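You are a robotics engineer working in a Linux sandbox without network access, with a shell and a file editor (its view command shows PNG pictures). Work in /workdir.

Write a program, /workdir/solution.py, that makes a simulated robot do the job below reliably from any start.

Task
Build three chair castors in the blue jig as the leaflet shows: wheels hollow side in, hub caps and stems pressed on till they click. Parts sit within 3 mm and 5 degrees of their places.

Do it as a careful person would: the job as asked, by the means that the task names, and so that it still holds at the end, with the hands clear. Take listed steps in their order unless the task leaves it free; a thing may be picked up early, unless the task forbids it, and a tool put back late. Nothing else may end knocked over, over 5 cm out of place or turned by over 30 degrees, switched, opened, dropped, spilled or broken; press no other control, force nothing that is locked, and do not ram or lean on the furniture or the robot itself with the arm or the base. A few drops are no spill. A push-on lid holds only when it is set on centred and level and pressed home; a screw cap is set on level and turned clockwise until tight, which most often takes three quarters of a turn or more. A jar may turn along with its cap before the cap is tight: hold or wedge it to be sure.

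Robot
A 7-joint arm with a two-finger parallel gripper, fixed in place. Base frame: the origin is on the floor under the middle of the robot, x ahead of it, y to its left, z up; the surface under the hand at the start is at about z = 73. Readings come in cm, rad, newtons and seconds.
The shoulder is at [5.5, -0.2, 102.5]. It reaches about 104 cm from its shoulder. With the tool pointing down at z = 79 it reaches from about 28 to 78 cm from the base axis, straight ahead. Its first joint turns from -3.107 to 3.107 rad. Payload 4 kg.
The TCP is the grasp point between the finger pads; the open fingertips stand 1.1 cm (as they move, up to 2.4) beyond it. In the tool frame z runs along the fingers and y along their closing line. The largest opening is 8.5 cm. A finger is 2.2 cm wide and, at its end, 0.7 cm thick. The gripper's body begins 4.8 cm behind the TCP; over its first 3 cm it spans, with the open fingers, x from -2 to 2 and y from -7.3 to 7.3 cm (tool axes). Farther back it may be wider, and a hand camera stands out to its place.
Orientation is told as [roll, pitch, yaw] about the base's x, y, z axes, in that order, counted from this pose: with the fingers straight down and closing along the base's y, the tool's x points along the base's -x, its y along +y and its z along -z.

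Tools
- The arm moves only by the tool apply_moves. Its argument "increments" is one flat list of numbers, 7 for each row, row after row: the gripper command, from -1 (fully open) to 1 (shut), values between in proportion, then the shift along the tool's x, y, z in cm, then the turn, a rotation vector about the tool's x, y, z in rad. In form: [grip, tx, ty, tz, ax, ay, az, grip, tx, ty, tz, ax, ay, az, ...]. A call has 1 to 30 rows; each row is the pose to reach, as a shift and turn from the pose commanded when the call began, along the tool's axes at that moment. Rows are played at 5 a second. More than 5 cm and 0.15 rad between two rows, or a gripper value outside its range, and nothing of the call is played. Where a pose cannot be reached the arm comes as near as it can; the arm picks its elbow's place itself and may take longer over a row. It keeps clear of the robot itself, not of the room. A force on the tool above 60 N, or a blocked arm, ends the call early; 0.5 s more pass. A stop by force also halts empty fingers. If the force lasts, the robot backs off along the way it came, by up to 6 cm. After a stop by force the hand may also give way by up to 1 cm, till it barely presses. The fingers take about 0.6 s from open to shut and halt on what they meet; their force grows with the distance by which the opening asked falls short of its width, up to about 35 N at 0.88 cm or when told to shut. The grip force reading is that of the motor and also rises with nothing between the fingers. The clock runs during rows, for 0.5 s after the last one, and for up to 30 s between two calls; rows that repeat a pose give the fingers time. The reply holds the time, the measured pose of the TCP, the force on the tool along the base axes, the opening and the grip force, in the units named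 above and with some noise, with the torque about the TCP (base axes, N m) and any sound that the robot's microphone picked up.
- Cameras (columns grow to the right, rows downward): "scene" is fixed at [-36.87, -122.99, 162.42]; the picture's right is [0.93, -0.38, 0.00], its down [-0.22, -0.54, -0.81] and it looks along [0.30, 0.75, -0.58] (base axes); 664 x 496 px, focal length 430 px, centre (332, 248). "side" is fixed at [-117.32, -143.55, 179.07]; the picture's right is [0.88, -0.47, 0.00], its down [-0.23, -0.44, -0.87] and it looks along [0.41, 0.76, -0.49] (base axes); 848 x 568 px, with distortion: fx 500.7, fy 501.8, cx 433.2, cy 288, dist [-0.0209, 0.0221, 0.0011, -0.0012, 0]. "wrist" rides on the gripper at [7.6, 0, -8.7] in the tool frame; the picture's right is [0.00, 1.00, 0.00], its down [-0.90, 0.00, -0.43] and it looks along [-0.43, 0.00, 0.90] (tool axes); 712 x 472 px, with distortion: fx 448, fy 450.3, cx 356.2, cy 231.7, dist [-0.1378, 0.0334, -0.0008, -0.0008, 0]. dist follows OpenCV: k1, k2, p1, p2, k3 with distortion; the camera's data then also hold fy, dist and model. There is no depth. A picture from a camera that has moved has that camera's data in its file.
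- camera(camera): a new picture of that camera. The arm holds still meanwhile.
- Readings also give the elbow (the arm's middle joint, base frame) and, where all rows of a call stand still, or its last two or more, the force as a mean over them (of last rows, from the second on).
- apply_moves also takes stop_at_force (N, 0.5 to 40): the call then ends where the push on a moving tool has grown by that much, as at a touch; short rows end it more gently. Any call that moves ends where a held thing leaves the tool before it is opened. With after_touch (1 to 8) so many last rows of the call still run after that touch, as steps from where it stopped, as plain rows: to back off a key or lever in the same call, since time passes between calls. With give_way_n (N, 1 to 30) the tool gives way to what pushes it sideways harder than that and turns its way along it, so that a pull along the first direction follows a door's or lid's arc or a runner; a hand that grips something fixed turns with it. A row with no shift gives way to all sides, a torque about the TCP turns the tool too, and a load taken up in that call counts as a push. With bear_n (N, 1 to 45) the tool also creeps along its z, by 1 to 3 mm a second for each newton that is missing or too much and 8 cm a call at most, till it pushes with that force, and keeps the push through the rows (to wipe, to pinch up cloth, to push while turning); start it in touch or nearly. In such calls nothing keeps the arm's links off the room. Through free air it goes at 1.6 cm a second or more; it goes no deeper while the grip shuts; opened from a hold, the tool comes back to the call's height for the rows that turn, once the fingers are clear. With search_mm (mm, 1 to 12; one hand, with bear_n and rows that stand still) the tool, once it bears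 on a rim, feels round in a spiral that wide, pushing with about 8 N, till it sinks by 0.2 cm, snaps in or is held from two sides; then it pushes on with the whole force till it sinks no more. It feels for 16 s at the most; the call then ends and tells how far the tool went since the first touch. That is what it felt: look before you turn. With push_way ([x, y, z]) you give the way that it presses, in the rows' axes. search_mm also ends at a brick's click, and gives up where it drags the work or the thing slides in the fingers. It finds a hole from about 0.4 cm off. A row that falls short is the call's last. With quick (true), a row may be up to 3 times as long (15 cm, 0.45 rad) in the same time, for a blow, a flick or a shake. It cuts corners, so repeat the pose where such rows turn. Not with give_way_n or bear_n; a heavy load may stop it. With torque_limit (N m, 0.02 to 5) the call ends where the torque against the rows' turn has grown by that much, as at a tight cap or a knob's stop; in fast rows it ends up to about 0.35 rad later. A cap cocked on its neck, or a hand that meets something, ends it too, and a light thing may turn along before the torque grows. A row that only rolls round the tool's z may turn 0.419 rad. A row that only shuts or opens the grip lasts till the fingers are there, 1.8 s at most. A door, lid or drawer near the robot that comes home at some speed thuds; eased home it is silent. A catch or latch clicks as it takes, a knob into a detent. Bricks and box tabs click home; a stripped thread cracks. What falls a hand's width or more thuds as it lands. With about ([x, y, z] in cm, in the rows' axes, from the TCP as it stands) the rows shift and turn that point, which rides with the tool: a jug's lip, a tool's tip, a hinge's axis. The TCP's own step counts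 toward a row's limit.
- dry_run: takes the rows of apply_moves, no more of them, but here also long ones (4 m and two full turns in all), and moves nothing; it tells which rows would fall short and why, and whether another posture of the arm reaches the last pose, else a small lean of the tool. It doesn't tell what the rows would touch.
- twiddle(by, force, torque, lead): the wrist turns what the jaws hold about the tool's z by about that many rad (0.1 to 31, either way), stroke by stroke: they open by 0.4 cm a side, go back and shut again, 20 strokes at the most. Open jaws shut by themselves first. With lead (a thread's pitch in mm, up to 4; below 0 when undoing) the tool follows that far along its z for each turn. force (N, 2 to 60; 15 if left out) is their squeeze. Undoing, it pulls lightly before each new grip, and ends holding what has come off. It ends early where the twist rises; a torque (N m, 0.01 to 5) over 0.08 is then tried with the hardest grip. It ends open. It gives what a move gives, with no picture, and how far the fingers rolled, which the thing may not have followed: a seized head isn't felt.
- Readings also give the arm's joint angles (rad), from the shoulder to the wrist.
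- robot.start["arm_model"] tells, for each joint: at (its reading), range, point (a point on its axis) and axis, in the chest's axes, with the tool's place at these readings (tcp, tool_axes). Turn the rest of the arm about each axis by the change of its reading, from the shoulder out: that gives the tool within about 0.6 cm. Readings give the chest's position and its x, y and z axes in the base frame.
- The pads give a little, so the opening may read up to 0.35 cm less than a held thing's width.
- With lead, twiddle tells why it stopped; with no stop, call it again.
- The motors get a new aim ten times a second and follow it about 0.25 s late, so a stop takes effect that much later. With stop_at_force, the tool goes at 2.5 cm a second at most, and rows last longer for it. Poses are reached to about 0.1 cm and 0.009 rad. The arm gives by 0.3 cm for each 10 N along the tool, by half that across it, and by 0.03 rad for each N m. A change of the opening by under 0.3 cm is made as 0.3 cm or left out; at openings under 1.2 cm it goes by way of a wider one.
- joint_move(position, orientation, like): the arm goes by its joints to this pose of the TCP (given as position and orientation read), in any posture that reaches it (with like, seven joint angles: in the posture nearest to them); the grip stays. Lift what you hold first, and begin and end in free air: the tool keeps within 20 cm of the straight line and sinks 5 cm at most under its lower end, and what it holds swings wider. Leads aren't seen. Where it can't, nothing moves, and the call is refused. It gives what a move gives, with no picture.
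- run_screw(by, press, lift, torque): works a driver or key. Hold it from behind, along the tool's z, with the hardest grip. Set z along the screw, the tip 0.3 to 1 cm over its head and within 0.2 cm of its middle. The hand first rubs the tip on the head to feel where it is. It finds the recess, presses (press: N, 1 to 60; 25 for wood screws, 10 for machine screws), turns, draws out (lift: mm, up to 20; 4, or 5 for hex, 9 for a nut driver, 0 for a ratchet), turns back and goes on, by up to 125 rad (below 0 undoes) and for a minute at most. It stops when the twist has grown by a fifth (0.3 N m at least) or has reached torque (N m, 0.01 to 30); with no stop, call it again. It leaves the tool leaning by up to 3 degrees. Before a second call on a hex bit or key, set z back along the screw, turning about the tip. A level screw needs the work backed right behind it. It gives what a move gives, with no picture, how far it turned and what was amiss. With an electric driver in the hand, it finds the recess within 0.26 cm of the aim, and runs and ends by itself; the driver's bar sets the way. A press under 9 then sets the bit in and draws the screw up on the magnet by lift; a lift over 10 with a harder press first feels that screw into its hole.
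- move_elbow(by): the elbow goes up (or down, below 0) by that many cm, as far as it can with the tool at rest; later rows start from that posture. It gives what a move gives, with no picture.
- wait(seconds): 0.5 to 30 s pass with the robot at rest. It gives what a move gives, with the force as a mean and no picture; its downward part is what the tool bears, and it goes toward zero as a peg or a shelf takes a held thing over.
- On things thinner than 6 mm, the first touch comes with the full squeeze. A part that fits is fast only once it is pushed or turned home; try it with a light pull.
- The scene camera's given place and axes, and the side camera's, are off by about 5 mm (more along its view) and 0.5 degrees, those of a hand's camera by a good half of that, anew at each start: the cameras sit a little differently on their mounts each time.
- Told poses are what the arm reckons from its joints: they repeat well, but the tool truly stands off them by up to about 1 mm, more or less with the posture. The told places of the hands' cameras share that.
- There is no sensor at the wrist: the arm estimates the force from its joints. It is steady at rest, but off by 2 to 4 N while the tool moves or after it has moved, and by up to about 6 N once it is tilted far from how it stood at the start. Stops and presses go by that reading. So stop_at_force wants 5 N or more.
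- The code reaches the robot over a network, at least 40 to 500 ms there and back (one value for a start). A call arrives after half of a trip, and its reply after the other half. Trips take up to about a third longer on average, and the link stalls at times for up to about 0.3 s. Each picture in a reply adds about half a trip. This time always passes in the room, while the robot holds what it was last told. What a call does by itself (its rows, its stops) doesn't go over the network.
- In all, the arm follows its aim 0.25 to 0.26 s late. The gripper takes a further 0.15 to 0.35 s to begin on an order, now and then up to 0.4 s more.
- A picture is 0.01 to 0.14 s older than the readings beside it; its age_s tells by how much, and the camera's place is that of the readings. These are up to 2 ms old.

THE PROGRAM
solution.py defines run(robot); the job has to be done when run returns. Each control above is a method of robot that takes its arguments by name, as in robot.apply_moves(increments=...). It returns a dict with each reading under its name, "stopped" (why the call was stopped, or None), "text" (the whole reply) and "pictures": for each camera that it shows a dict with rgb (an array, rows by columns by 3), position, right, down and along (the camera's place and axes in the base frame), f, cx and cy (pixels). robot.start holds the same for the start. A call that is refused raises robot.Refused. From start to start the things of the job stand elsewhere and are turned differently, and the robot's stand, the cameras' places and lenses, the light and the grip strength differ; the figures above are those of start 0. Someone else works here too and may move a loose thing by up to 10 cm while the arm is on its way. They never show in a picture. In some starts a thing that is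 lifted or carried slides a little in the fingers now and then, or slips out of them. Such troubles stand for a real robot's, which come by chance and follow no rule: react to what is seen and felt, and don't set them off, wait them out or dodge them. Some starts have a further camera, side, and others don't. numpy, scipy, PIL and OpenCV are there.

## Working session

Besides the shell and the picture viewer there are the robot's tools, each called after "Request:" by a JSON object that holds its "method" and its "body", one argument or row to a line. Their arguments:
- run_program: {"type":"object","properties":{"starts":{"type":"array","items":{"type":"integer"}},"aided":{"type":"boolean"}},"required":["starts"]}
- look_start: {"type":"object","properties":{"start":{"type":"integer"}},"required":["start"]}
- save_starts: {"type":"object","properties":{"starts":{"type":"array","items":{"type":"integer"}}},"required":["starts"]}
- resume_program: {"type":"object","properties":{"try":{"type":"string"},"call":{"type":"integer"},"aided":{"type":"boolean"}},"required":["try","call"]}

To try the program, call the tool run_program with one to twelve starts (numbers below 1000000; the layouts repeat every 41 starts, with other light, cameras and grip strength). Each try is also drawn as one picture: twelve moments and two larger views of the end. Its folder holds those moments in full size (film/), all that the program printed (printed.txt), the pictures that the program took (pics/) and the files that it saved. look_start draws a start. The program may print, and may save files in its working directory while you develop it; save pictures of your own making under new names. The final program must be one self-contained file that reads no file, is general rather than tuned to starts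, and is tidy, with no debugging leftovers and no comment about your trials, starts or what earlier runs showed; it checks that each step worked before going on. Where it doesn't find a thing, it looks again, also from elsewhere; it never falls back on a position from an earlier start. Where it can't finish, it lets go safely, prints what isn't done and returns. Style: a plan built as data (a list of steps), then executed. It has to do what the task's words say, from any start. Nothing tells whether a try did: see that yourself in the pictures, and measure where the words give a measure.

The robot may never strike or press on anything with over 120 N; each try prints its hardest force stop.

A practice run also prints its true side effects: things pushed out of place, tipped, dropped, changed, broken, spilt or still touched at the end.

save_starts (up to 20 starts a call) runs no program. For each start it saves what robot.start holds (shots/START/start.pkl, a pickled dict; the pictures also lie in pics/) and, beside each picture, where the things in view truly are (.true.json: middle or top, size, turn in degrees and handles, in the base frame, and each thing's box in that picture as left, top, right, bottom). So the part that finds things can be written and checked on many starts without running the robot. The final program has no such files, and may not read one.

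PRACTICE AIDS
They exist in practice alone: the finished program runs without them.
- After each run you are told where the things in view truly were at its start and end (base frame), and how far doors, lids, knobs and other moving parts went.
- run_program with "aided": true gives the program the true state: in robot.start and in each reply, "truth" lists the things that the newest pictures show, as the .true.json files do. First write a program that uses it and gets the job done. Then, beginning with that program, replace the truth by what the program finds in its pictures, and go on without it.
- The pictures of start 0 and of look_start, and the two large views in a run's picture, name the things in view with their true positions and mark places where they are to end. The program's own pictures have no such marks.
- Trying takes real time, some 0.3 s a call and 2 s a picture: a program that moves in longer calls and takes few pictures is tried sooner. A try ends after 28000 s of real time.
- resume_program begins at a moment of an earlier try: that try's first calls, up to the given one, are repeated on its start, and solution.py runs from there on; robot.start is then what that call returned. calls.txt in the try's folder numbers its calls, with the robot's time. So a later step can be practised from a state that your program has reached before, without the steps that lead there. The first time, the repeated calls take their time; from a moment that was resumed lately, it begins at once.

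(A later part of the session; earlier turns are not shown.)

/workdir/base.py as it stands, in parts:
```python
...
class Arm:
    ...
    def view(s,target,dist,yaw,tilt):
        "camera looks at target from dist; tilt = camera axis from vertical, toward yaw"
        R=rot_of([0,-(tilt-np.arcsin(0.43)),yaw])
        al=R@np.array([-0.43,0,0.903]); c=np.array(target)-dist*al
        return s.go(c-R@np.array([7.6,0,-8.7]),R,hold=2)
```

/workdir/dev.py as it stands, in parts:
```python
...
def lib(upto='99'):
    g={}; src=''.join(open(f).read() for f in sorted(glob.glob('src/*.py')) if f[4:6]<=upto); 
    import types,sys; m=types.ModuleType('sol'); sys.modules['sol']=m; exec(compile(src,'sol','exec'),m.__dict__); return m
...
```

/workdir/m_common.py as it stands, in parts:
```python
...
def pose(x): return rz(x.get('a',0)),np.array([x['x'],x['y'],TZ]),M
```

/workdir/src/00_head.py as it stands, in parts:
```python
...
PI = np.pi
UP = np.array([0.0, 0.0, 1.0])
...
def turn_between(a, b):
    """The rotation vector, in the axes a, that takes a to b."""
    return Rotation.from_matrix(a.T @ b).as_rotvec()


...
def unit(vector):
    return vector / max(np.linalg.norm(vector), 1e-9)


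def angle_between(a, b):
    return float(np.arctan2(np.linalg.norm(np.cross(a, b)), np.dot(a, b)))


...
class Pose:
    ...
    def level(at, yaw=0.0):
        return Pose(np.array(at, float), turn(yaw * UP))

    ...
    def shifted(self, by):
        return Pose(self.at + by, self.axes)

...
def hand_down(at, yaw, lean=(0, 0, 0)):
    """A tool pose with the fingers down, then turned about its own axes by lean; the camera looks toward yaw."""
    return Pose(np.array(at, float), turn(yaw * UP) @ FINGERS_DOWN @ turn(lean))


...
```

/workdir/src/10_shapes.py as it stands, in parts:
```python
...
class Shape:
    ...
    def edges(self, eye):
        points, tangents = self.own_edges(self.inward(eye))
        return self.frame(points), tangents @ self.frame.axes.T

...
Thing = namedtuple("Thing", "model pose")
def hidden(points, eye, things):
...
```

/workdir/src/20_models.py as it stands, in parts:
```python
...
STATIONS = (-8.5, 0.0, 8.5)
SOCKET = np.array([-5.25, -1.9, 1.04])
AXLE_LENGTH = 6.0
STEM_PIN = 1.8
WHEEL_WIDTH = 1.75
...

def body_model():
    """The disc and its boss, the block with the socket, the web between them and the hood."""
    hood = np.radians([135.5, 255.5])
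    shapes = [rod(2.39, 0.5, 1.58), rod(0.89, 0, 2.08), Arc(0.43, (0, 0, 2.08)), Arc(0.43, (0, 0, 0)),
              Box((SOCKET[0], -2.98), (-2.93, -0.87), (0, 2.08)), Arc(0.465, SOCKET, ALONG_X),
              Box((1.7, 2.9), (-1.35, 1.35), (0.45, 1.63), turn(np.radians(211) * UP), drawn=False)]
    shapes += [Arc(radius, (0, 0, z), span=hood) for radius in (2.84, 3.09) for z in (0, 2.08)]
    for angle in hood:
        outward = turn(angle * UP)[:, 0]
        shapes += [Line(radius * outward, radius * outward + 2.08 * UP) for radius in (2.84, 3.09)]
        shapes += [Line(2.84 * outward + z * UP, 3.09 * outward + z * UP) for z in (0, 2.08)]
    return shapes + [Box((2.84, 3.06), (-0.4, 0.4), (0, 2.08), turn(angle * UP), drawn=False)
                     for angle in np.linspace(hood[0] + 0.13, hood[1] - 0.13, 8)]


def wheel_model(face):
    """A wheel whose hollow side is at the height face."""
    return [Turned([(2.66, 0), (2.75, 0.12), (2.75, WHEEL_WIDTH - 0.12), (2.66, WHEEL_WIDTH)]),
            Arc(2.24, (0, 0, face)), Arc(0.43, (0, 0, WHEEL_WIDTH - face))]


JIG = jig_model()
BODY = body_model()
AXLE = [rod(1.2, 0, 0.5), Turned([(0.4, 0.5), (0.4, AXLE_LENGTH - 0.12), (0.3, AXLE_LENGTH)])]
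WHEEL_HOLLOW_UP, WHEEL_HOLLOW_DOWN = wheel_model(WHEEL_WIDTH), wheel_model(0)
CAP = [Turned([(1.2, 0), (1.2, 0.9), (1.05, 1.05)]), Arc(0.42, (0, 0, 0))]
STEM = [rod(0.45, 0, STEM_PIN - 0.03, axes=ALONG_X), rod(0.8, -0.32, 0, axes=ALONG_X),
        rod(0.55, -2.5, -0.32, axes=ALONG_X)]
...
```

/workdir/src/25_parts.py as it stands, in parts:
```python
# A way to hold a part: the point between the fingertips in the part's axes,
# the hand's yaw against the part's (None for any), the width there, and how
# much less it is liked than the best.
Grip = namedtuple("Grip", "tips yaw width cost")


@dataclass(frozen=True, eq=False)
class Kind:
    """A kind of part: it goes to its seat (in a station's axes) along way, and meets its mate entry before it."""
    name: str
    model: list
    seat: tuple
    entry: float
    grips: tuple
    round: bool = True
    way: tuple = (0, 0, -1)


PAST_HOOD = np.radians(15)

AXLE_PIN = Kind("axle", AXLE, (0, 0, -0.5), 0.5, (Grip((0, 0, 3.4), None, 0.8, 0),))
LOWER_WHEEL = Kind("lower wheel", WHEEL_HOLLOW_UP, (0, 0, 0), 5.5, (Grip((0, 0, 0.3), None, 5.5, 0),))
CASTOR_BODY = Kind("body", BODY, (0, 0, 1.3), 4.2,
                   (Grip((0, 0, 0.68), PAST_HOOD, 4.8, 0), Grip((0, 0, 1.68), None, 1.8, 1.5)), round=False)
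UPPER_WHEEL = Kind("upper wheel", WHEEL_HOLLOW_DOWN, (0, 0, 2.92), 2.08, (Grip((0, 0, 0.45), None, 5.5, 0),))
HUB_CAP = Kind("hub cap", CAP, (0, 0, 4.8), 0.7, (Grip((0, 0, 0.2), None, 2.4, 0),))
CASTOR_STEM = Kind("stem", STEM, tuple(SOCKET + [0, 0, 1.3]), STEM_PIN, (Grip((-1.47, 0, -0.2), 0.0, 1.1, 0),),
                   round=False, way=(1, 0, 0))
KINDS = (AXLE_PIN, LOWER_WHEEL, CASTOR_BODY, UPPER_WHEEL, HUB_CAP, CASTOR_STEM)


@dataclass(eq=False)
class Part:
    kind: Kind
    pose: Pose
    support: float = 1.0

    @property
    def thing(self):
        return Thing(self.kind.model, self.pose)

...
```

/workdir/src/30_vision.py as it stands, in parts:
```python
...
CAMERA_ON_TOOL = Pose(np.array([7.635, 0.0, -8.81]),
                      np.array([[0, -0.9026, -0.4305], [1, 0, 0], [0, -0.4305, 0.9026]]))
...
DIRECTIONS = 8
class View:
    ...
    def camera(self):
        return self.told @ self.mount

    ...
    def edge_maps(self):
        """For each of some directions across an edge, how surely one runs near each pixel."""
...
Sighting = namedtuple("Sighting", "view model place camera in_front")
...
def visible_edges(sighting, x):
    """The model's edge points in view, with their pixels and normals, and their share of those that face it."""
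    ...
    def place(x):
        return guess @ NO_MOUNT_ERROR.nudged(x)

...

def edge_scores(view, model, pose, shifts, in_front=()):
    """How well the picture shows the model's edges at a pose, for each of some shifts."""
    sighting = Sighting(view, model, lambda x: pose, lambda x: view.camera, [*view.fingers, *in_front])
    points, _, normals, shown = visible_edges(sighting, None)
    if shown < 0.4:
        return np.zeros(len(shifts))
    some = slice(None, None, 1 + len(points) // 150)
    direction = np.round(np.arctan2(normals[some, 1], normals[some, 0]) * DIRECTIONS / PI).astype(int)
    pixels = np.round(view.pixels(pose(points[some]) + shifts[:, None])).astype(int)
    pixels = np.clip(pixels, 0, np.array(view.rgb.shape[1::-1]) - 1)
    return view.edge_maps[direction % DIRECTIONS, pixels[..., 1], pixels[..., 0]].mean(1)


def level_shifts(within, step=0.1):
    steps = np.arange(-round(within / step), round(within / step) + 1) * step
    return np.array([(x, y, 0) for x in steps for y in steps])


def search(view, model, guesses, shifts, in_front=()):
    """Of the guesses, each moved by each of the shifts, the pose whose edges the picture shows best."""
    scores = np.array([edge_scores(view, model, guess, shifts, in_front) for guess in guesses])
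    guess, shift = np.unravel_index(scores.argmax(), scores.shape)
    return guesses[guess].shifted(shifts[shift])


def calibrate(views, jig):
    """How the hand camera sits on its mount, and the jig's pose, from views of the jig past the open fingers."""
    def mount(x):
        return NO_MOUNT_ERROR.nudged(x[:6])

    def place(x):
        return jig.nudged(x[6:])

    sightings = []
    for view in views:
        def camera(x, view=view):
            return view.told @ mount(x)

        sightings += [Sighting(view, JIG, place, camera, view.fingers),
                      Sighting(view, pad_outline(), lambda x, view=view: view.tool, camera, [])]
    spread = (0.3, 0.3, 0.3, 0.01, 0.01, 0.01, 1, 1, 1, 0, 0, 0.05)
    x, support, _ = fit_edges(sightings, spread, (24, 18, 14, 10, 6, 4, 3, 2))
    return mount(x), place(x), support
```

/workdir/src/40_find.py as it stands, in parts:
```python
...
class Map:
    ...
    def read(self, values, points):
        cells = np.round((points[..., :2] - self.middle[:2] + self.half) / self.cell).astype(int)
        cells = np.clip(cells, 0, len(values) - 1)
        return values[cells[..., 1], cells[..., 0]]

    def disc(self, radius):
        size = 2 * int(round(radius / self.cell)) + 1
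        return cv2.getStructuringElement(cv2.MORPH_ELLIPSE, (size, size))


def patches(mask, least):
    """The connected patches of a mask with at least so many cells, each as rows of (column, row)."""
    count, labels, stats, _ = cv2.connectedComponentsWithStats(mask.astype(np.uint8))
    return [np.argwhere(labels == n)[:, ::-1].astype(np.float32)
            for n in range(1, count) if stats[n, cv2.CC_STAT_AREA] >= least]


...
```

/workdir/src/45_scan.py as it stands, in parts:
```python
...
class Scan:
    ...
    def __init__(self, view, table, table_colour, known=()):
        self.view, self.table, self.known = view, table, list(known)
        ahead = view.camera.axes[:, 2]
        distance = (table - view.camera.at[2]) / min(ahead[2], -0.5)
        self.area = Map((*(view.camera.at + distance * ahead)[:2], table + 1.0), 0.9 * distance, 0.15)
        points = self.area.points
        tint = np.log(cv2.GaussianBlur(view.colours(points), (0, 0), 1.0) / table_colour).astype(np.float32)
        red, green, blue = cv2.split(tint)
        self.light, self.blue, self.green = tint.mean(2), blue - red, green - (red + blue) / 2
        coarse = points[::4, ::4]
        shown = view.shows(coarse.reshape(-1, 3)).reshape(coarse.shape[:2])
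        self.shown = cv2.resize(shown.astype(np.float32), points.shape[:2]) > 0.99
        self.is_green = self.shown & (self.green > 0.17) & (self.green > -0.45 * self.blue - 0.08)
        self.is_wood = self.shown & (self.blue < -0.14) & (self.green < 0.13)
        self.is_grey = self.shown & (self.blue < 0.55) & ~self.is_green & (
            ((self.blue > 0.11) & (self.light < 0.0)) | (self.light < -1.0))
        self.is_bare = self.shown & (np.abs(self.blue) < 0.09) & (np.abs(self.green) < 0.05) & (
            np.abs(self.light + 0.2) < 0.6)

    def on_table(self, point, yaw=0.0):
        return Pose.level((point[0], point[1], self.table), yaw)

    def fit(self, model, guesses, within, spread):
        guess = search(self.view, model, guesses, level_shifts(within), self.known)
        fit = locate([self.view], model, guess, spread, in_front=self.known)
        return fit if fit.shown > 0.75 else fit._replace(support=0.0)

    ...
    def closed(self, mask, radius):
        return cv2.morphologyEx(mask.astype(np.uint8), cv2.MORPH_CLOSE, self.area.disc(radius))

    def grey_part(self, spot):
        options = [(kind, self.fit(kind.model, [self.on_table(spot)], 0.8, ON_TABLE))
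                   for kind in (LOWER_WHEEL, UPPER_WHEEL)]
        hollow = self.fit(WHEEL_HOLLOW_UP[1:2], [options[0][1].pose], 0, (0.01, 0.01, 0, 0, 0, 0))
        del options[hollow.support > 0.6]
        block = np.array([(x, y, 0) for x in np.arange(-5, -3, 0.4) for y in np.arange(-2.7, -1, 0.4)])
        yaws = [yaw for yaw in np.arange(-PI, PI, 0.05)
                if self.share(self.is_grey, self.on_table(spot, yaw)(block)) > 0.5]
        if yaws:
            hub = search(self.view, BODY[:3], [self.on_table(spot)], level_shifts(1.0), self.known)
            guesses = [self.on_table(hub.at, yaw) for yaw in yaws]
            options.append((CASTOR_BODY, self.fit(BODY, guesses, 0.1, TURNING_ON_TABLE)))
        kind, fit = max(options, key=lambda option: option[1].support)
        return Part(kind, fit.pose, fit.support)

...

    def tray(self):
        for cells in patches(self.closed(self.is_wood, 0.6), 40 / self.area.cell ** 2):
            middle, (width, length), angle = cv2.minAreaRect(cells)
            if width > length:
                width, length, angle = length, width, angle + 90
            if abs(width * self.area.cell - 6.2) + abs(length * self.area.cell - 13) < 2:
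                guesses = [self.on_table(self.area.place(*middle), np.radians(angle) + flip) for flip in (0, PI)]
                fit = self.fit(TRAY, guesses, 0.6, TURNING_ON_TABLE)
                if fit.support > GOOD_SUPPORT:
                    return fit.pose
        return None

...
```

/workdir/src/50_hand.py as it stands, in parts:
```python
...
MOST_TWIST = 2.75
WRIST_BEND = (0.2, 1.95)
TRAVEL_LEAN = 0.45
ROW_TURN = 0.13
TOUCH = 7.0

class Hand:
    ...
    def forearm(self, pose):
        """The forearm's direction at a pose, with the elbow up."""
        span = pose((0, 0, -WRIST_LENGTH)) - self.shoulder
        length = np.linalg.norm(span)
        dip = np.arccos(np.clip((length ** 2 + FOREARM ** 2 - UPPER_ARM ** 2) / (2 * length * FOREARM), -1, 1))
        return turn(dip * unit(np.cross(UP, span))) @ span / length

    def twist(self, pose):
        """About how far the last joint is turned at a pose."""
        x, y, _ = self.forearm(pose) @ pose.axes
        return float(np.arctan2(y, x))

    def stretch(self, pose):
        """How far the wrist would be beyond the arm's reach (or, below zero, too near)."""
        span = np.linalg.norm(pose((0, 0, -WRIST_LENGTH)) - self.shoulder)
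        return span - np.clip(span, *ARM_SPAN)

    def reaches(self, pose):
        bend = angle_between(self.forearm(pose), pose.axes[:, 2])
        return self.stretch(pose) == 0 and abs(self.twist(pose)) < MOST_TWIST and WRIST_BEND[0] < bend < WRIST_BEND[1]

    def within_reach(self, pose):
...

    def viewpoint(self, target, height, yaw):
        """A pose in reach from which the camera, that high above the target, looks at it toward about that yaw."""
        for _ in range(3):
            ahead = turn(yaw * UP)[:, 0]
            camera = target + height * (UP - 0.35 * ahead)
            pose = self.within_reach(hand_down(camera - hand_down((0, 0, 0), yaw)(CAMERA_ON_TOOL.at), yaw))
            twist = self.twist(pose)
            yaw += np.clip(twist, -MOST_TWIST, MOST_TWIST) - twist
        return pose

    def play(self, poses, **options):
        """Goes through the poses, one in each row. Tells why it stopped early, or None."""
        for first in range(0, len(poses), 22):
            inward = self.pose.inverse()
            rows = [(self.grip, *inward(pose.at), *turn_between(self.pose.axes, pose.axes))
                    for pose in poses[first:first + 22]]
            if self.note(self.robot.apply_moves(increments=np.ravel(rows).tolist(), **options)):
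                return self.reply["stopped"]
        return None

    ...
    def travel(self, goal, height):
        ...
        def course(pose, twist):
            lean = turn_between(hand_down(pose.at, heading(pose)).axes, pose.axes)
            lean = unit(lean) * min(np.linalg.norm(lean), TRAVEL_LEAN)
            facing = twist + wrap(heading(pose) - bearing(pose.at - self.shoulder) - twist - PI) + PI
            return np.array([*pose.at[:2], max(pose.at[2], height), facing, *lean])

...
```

```bash
cd /workdir; cp -r src src_old1; python - <<'E'
def sub(p,*pairs):
    s=open(p).read()
    for a,b in pairs:
        assert s.count(a)==1,(p,a,s.count(a)); s=s.replace(a,b)
    open(p,'w').write(s)
def between(p,a,b,new):
    s=open(p).read(); i=s.index(a); j=s.index(b,i) if b else len(s); open(p,'w').write(s[:i]+new+s[j:])

between('src/30_vision.py','def edge_scores','def calibrate','''def edge_scores(view, model, pose, shifts, in_front=()):
    """How well the picture shows the model's edges at a pose, for each of some small shifts."""
    sighting = Sighting(view, model, lambda x: pose, lambda x: view.camera, [*view.fingers, *in_front])
    *edges, shown = visible_edges(sighting, None)
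    if shown < 0.4:
        return np.zeros(len(shifts))
    points, pixels, normals = (column[::1 + len(column) // 150] for column in edges)
    direction = np.round(np.arctan2(normals[:, 1], normals[:, 0]) * DIRECTIONS / PI).astype(int) % DIRECTIONS
    slopes = (view.pixels(pose(points) + 0.01 * np.eye(3)[:, None]) - pixels) / 0.01
    moved = (pixels + 0.5).astype(np.float32) + np.tensordot(shifts.astype(np.float32), slopes.astype(np.float32), 1)
    _, rows, columns = view.edge_maps.shape
    cells = (direction * rows + moved[..., 1].astype(np.int32)) * columns + moved[..., 0].astype(np.int32)
    return view.edge_maps.take(cells, mode="clip").mean(1)


def shift_grid(within, step=0.1, rise=0.0):
    def steps(most):
        return np.arange(-round(most / step), round(most / step) + 1) * step

    return np.stack(np.meshgrid(steps(within), steps(within), steps(rise)), -1).reshape(-1, 3)


def search(views, model, guesses, shifts, in_front=()):
    """The guesses, each moved by the shift at which the pictures show its edges best; the best first."""
    found = []
    for guess in guesses:
        scores = sum(edge_scores(view, model, guess, shifts, in_front) for view in views)
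        found.append((scores.max(), guess.shifted(shifts[scores.argmax()])))
    return [pose for _, pose in sorted(found, key=lambda item: -item[0])]


''')
sub('src/45_scan.py',
 ("search(self.view, model, guesses, level_shifts(within), self.known)","search([self.view], model, guesses, shift_grid(within), self.known)[0]"),
 ("search(self.view, BODY[:3], [self.on_table(spot)], level_shifts(1.0), self.known)","search([self.view], BODY_DISC, [self.on_table(spot)], shift_grid(1.0), self.known)[0]"),
 ("""            np.abs(self.light + 0.2) < 0.6)
""","""            np.abs(self.light + 0.2) < 0.6)
        self.is_other = self.shown & (self.blue < 0.55) & ~(self.is_bare | self.is_green | self.is_wood)
"""),
 ("""    def tray(self):
""",'''    def strange_spots(self, kind, parts):
        """The middles of the patches of a kind's colour that none of the parts accounts for."""
        mask = {"green": self.is_green, "grey": self.is_grey, "steel": self.is_other}[kind.colour]
        eye = self.view.camera.at
        behind = eye + (self.area.points[mask] - eye) * (eye[2] - self.table) / (eye[2] - self.area.middle[2])
        covered = np.zeros(mask.shape, np.uint8)
        covered[mask] = hidden(behind, eye, [part.thing for part in parts if kind.colour in (part.kind.colour, "steel")])
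        rest = self.closed(mask & (cv2.dilate(covered, self.area.disc(0.4)) == 0), 0.3)
        rest = cv2.morphologyEx(rest, cv2.MORPH_OPEN, self.area.disc(0.15 * np.sqrt(kind.area)))
        return [self.area.place(*cells.mean(0)) for cells in patches(rest, 0.2 * kind.area / self.area.cell ** 2)
                if len(cells) < 3 * kind.area / self.area.cell ** 2]

    def tray(self):
'''))
sub('src/20_models.py',("BODY = body_model()\n","BODY = body_model()\nBODY_DISC = BODY[:4]\n"),
 ("SOCKET = np.array([-5.25, -1.9, 1.04])\n","SOCKET = np.array([-5.25, -1.9, 1.04])\nBODY_WIDTH = 2.08\n"))
s=open('src/20_models.py').read(); a=s.index('def body_model'); b=s.index('def wheel_model')
open('src/20_models.py','w').write(s[:a]+s[a:b].replace('2.08','BODY_WIDTH')+s[b:])

open('src/25_parts.py','w').write('''# A way to hold a part: the point between the fingertips in the part's axes,
# the hand's yaw against the part's (None for any), the width there, and how
# much less it is liked than the best.
Grip = namedtuple("Grip", "tips yaw width cost")


@dataclass(frozen=True, eq=False)
class Kind:
    """A kind of part. It goes along way to its seat (in a station's axes) and meets its mate entry before it.

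    A patch of its colour has about that area and lies round middle. One that
    has fallen is taken at waist, or by its faces if it has a thickness.
    """
    name: str
    model: list
    seat: tuple
    entry: float
    grips: tuple
    colour: str
    area: float
    middle: tuple
    waist: float = 0.0
    thickness: float = 0.0
    round: bool = True
    way: tuple = (0, 0, -1)


PAST_HOOD = np.radians(15)
WHEEL = dict(colour="grey", area=24, middle=(0, 0, WHEEL_WIDTH / 2), waist=WHEEL_WIDTH / 2, thickness=WHEEL_WIDTH)

AXLE_PIN = Kind("axle", AXLE, (0, 0, -0.5), 0.5, (Grip((0, 0, 3.4), None, 0.8, 0),),
                colour="green", area=3, middle=(0, 0, 0.25), waist=3.6)
LOWER_WHEEL = Kind("lower wheel", WHEEL_HOLLOW_UP, (0, 0, 0), 5.5, (Grip((0, 0, 0.3), None, 5.5, 0),), **WHEEL)
CASTOR_BODY = Kind("body", BODY, (0, 0, 1.3), 4.2,
                   (Grip((0, 0, 0.68), PAST_HOOD + PI, 4.8, 0), Grip((0, 0, 0.68), PAST_HOOD, 4.8, 0.4),
                    Grip((0, 0, 1.68), None, 1.8, 2.0)),
                   colour="grey", area=28, middle=(0, 0, 1.04), waist=1.04, thickness=BODY_WIDTH, round=False)
UPPER_WHEEL = Kind("upper wheel", WHEEL_HOLLOW_DOWN, (0, 0, 2.92), 2.08, (Grip((0, 0, 0.45), None, 5.5, 0),), **WHEEL)
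HUB_CAP = Kind("hub cap", CAP, (0, 0, 4.8), 0.7, (Grip((0, 0, 0.2), None, 2.4, 0),),
               colour="green", area=4.5, middle=(0, 0, 0.5), waist=0.5, thickness=1.05)
CASTOR_STEM = Kind("stem", STEM, tuple(SOCKET + [0, 0, 1.3]), STEM_PIN,
                   tuple(Grip((-1.47, 0, -0.2), yaw, 1.1, 0) for yaw in (0, PI)),
                   colour="steel", area=4.5, middle=(-0.4, 0, 0), round=False, way=(1, 0, 0))
KINDS = (AXLE_PIN, LOWER_WHEEL, CASTOR_BODY, UPPER_WHEEL, HUB_CAP, CASTOR_STEM)


@dataclass(eq=False)
class Part:
    """A part and how well the pictures bear it out. A stray one does not lie as they were laid out."""
    kind: Kind
    pose: Pose
    support: float = 1.0
    stray: bool = False

    @property
    def thing(self):
        return Thing(self.kind.model, self.pose)

    @property
    def bottom(self):
        """The height of its lowest point."""
        eyes = 50 * np.vstack([np.eye(3), -np.eye(3)])
        return min(self.pose(shape.edges(eye)[0])[:, 2].min(initial=np.inf)
                   for shape in self.kind.model if shape.solid for eye in eyes)


@dataclass(frozen=True)
class Step:
    kind: Kind
    station: int
    action: object

    def seat(self, jig):
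        return jig @ Pose.level(np.array(self.kind.seat) + [0, STATIONS[self.station], 0])

    def __str__(self):
        return f"{self.kind.name} of castor {self.station + 1}"
''')

sub('src/50_hand.py',
 ("TRAVEL_LEAN = 0.45\n","USUAL_LEAN = 0.45\n"),
 ("""            lean = unit(lean) * min(np.linalg.norm(lean), TRAVEL_LEAN)
""","""            lean *= np.linalg.norm(lean) < USUAL_LEAN
"""),
 ('''        bend = angle_between(self.forearm(pose), pose.axes[:, 2])
        return self.stretch(pose) == 0 and abs(self.twist(pose)) < MOST_TWIST and WRIST_BEND[0] < bend < WRIST_BEND[1]
''','''        return (self.stretch(pose) == 0 and abs(self.twist(pose)) < MOST_TWIST
                and WRIST_BEND[0] < self.bend(pose) < WRIST_BEND[1])
'''),
 ('''    def stretch(self, pose):''','''    def bend(self, pose):
        return angle_between(self.forearm(pose), pose.axes[:, 2])

    def stretch(self, pose):'''),
 ("def viewpoint(self, target, height, yaw):","def viewpoint(self, target, height, yaw, slant=0.35):"),
 ("(UP - 0.35 * ahead)","(UP - slant * ahead)"),
 ('''        for first in range(0, len(poses), 22):
            inward''','''        for first in range(0, len(poses), 22):
            if np.linalg.norm(poses[first].at - self.pose.at) > 4.9 or np.linalg.norm(
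                    turn_between(self.pose.axes, poses[first].axes)) > 0.149:
                return "the arm fell behind"
            inward'''),
 ("ROW_TURN = 0.13\n","ROW_TURN = 0.12\n"),
)
E
grep -n "PAST_HOOD" src_old1/*.py | head; python - <<'E'
import sys; sys.path.insert(0,'/workdir')
import os; os.chdir('/workdir')
from dev import *
S=lib('50')
for yaw in (S.PAST_HOOD,S.PAST_HOOD+np.pi): print(yaw,S.hand_down((0,0,0),yaw)(S.CAMERA_ON_TOOL.at))
E
```

```text
src_old1/25_parts.py:19:PAST_HOOD = np.radians(15)
src_old1/25_parts.py:24:                   (Grip((0, 0, 0.68), PAST_HOOD, 4.8, 0), Grip((0, 0, 1.68), None, 1.8, 1.5)), round=False)
0.2617993877991494 [-7.375 -1.976  8.81 ]
3.4033920413889427 [7.375 1.976 8.81 ]
```

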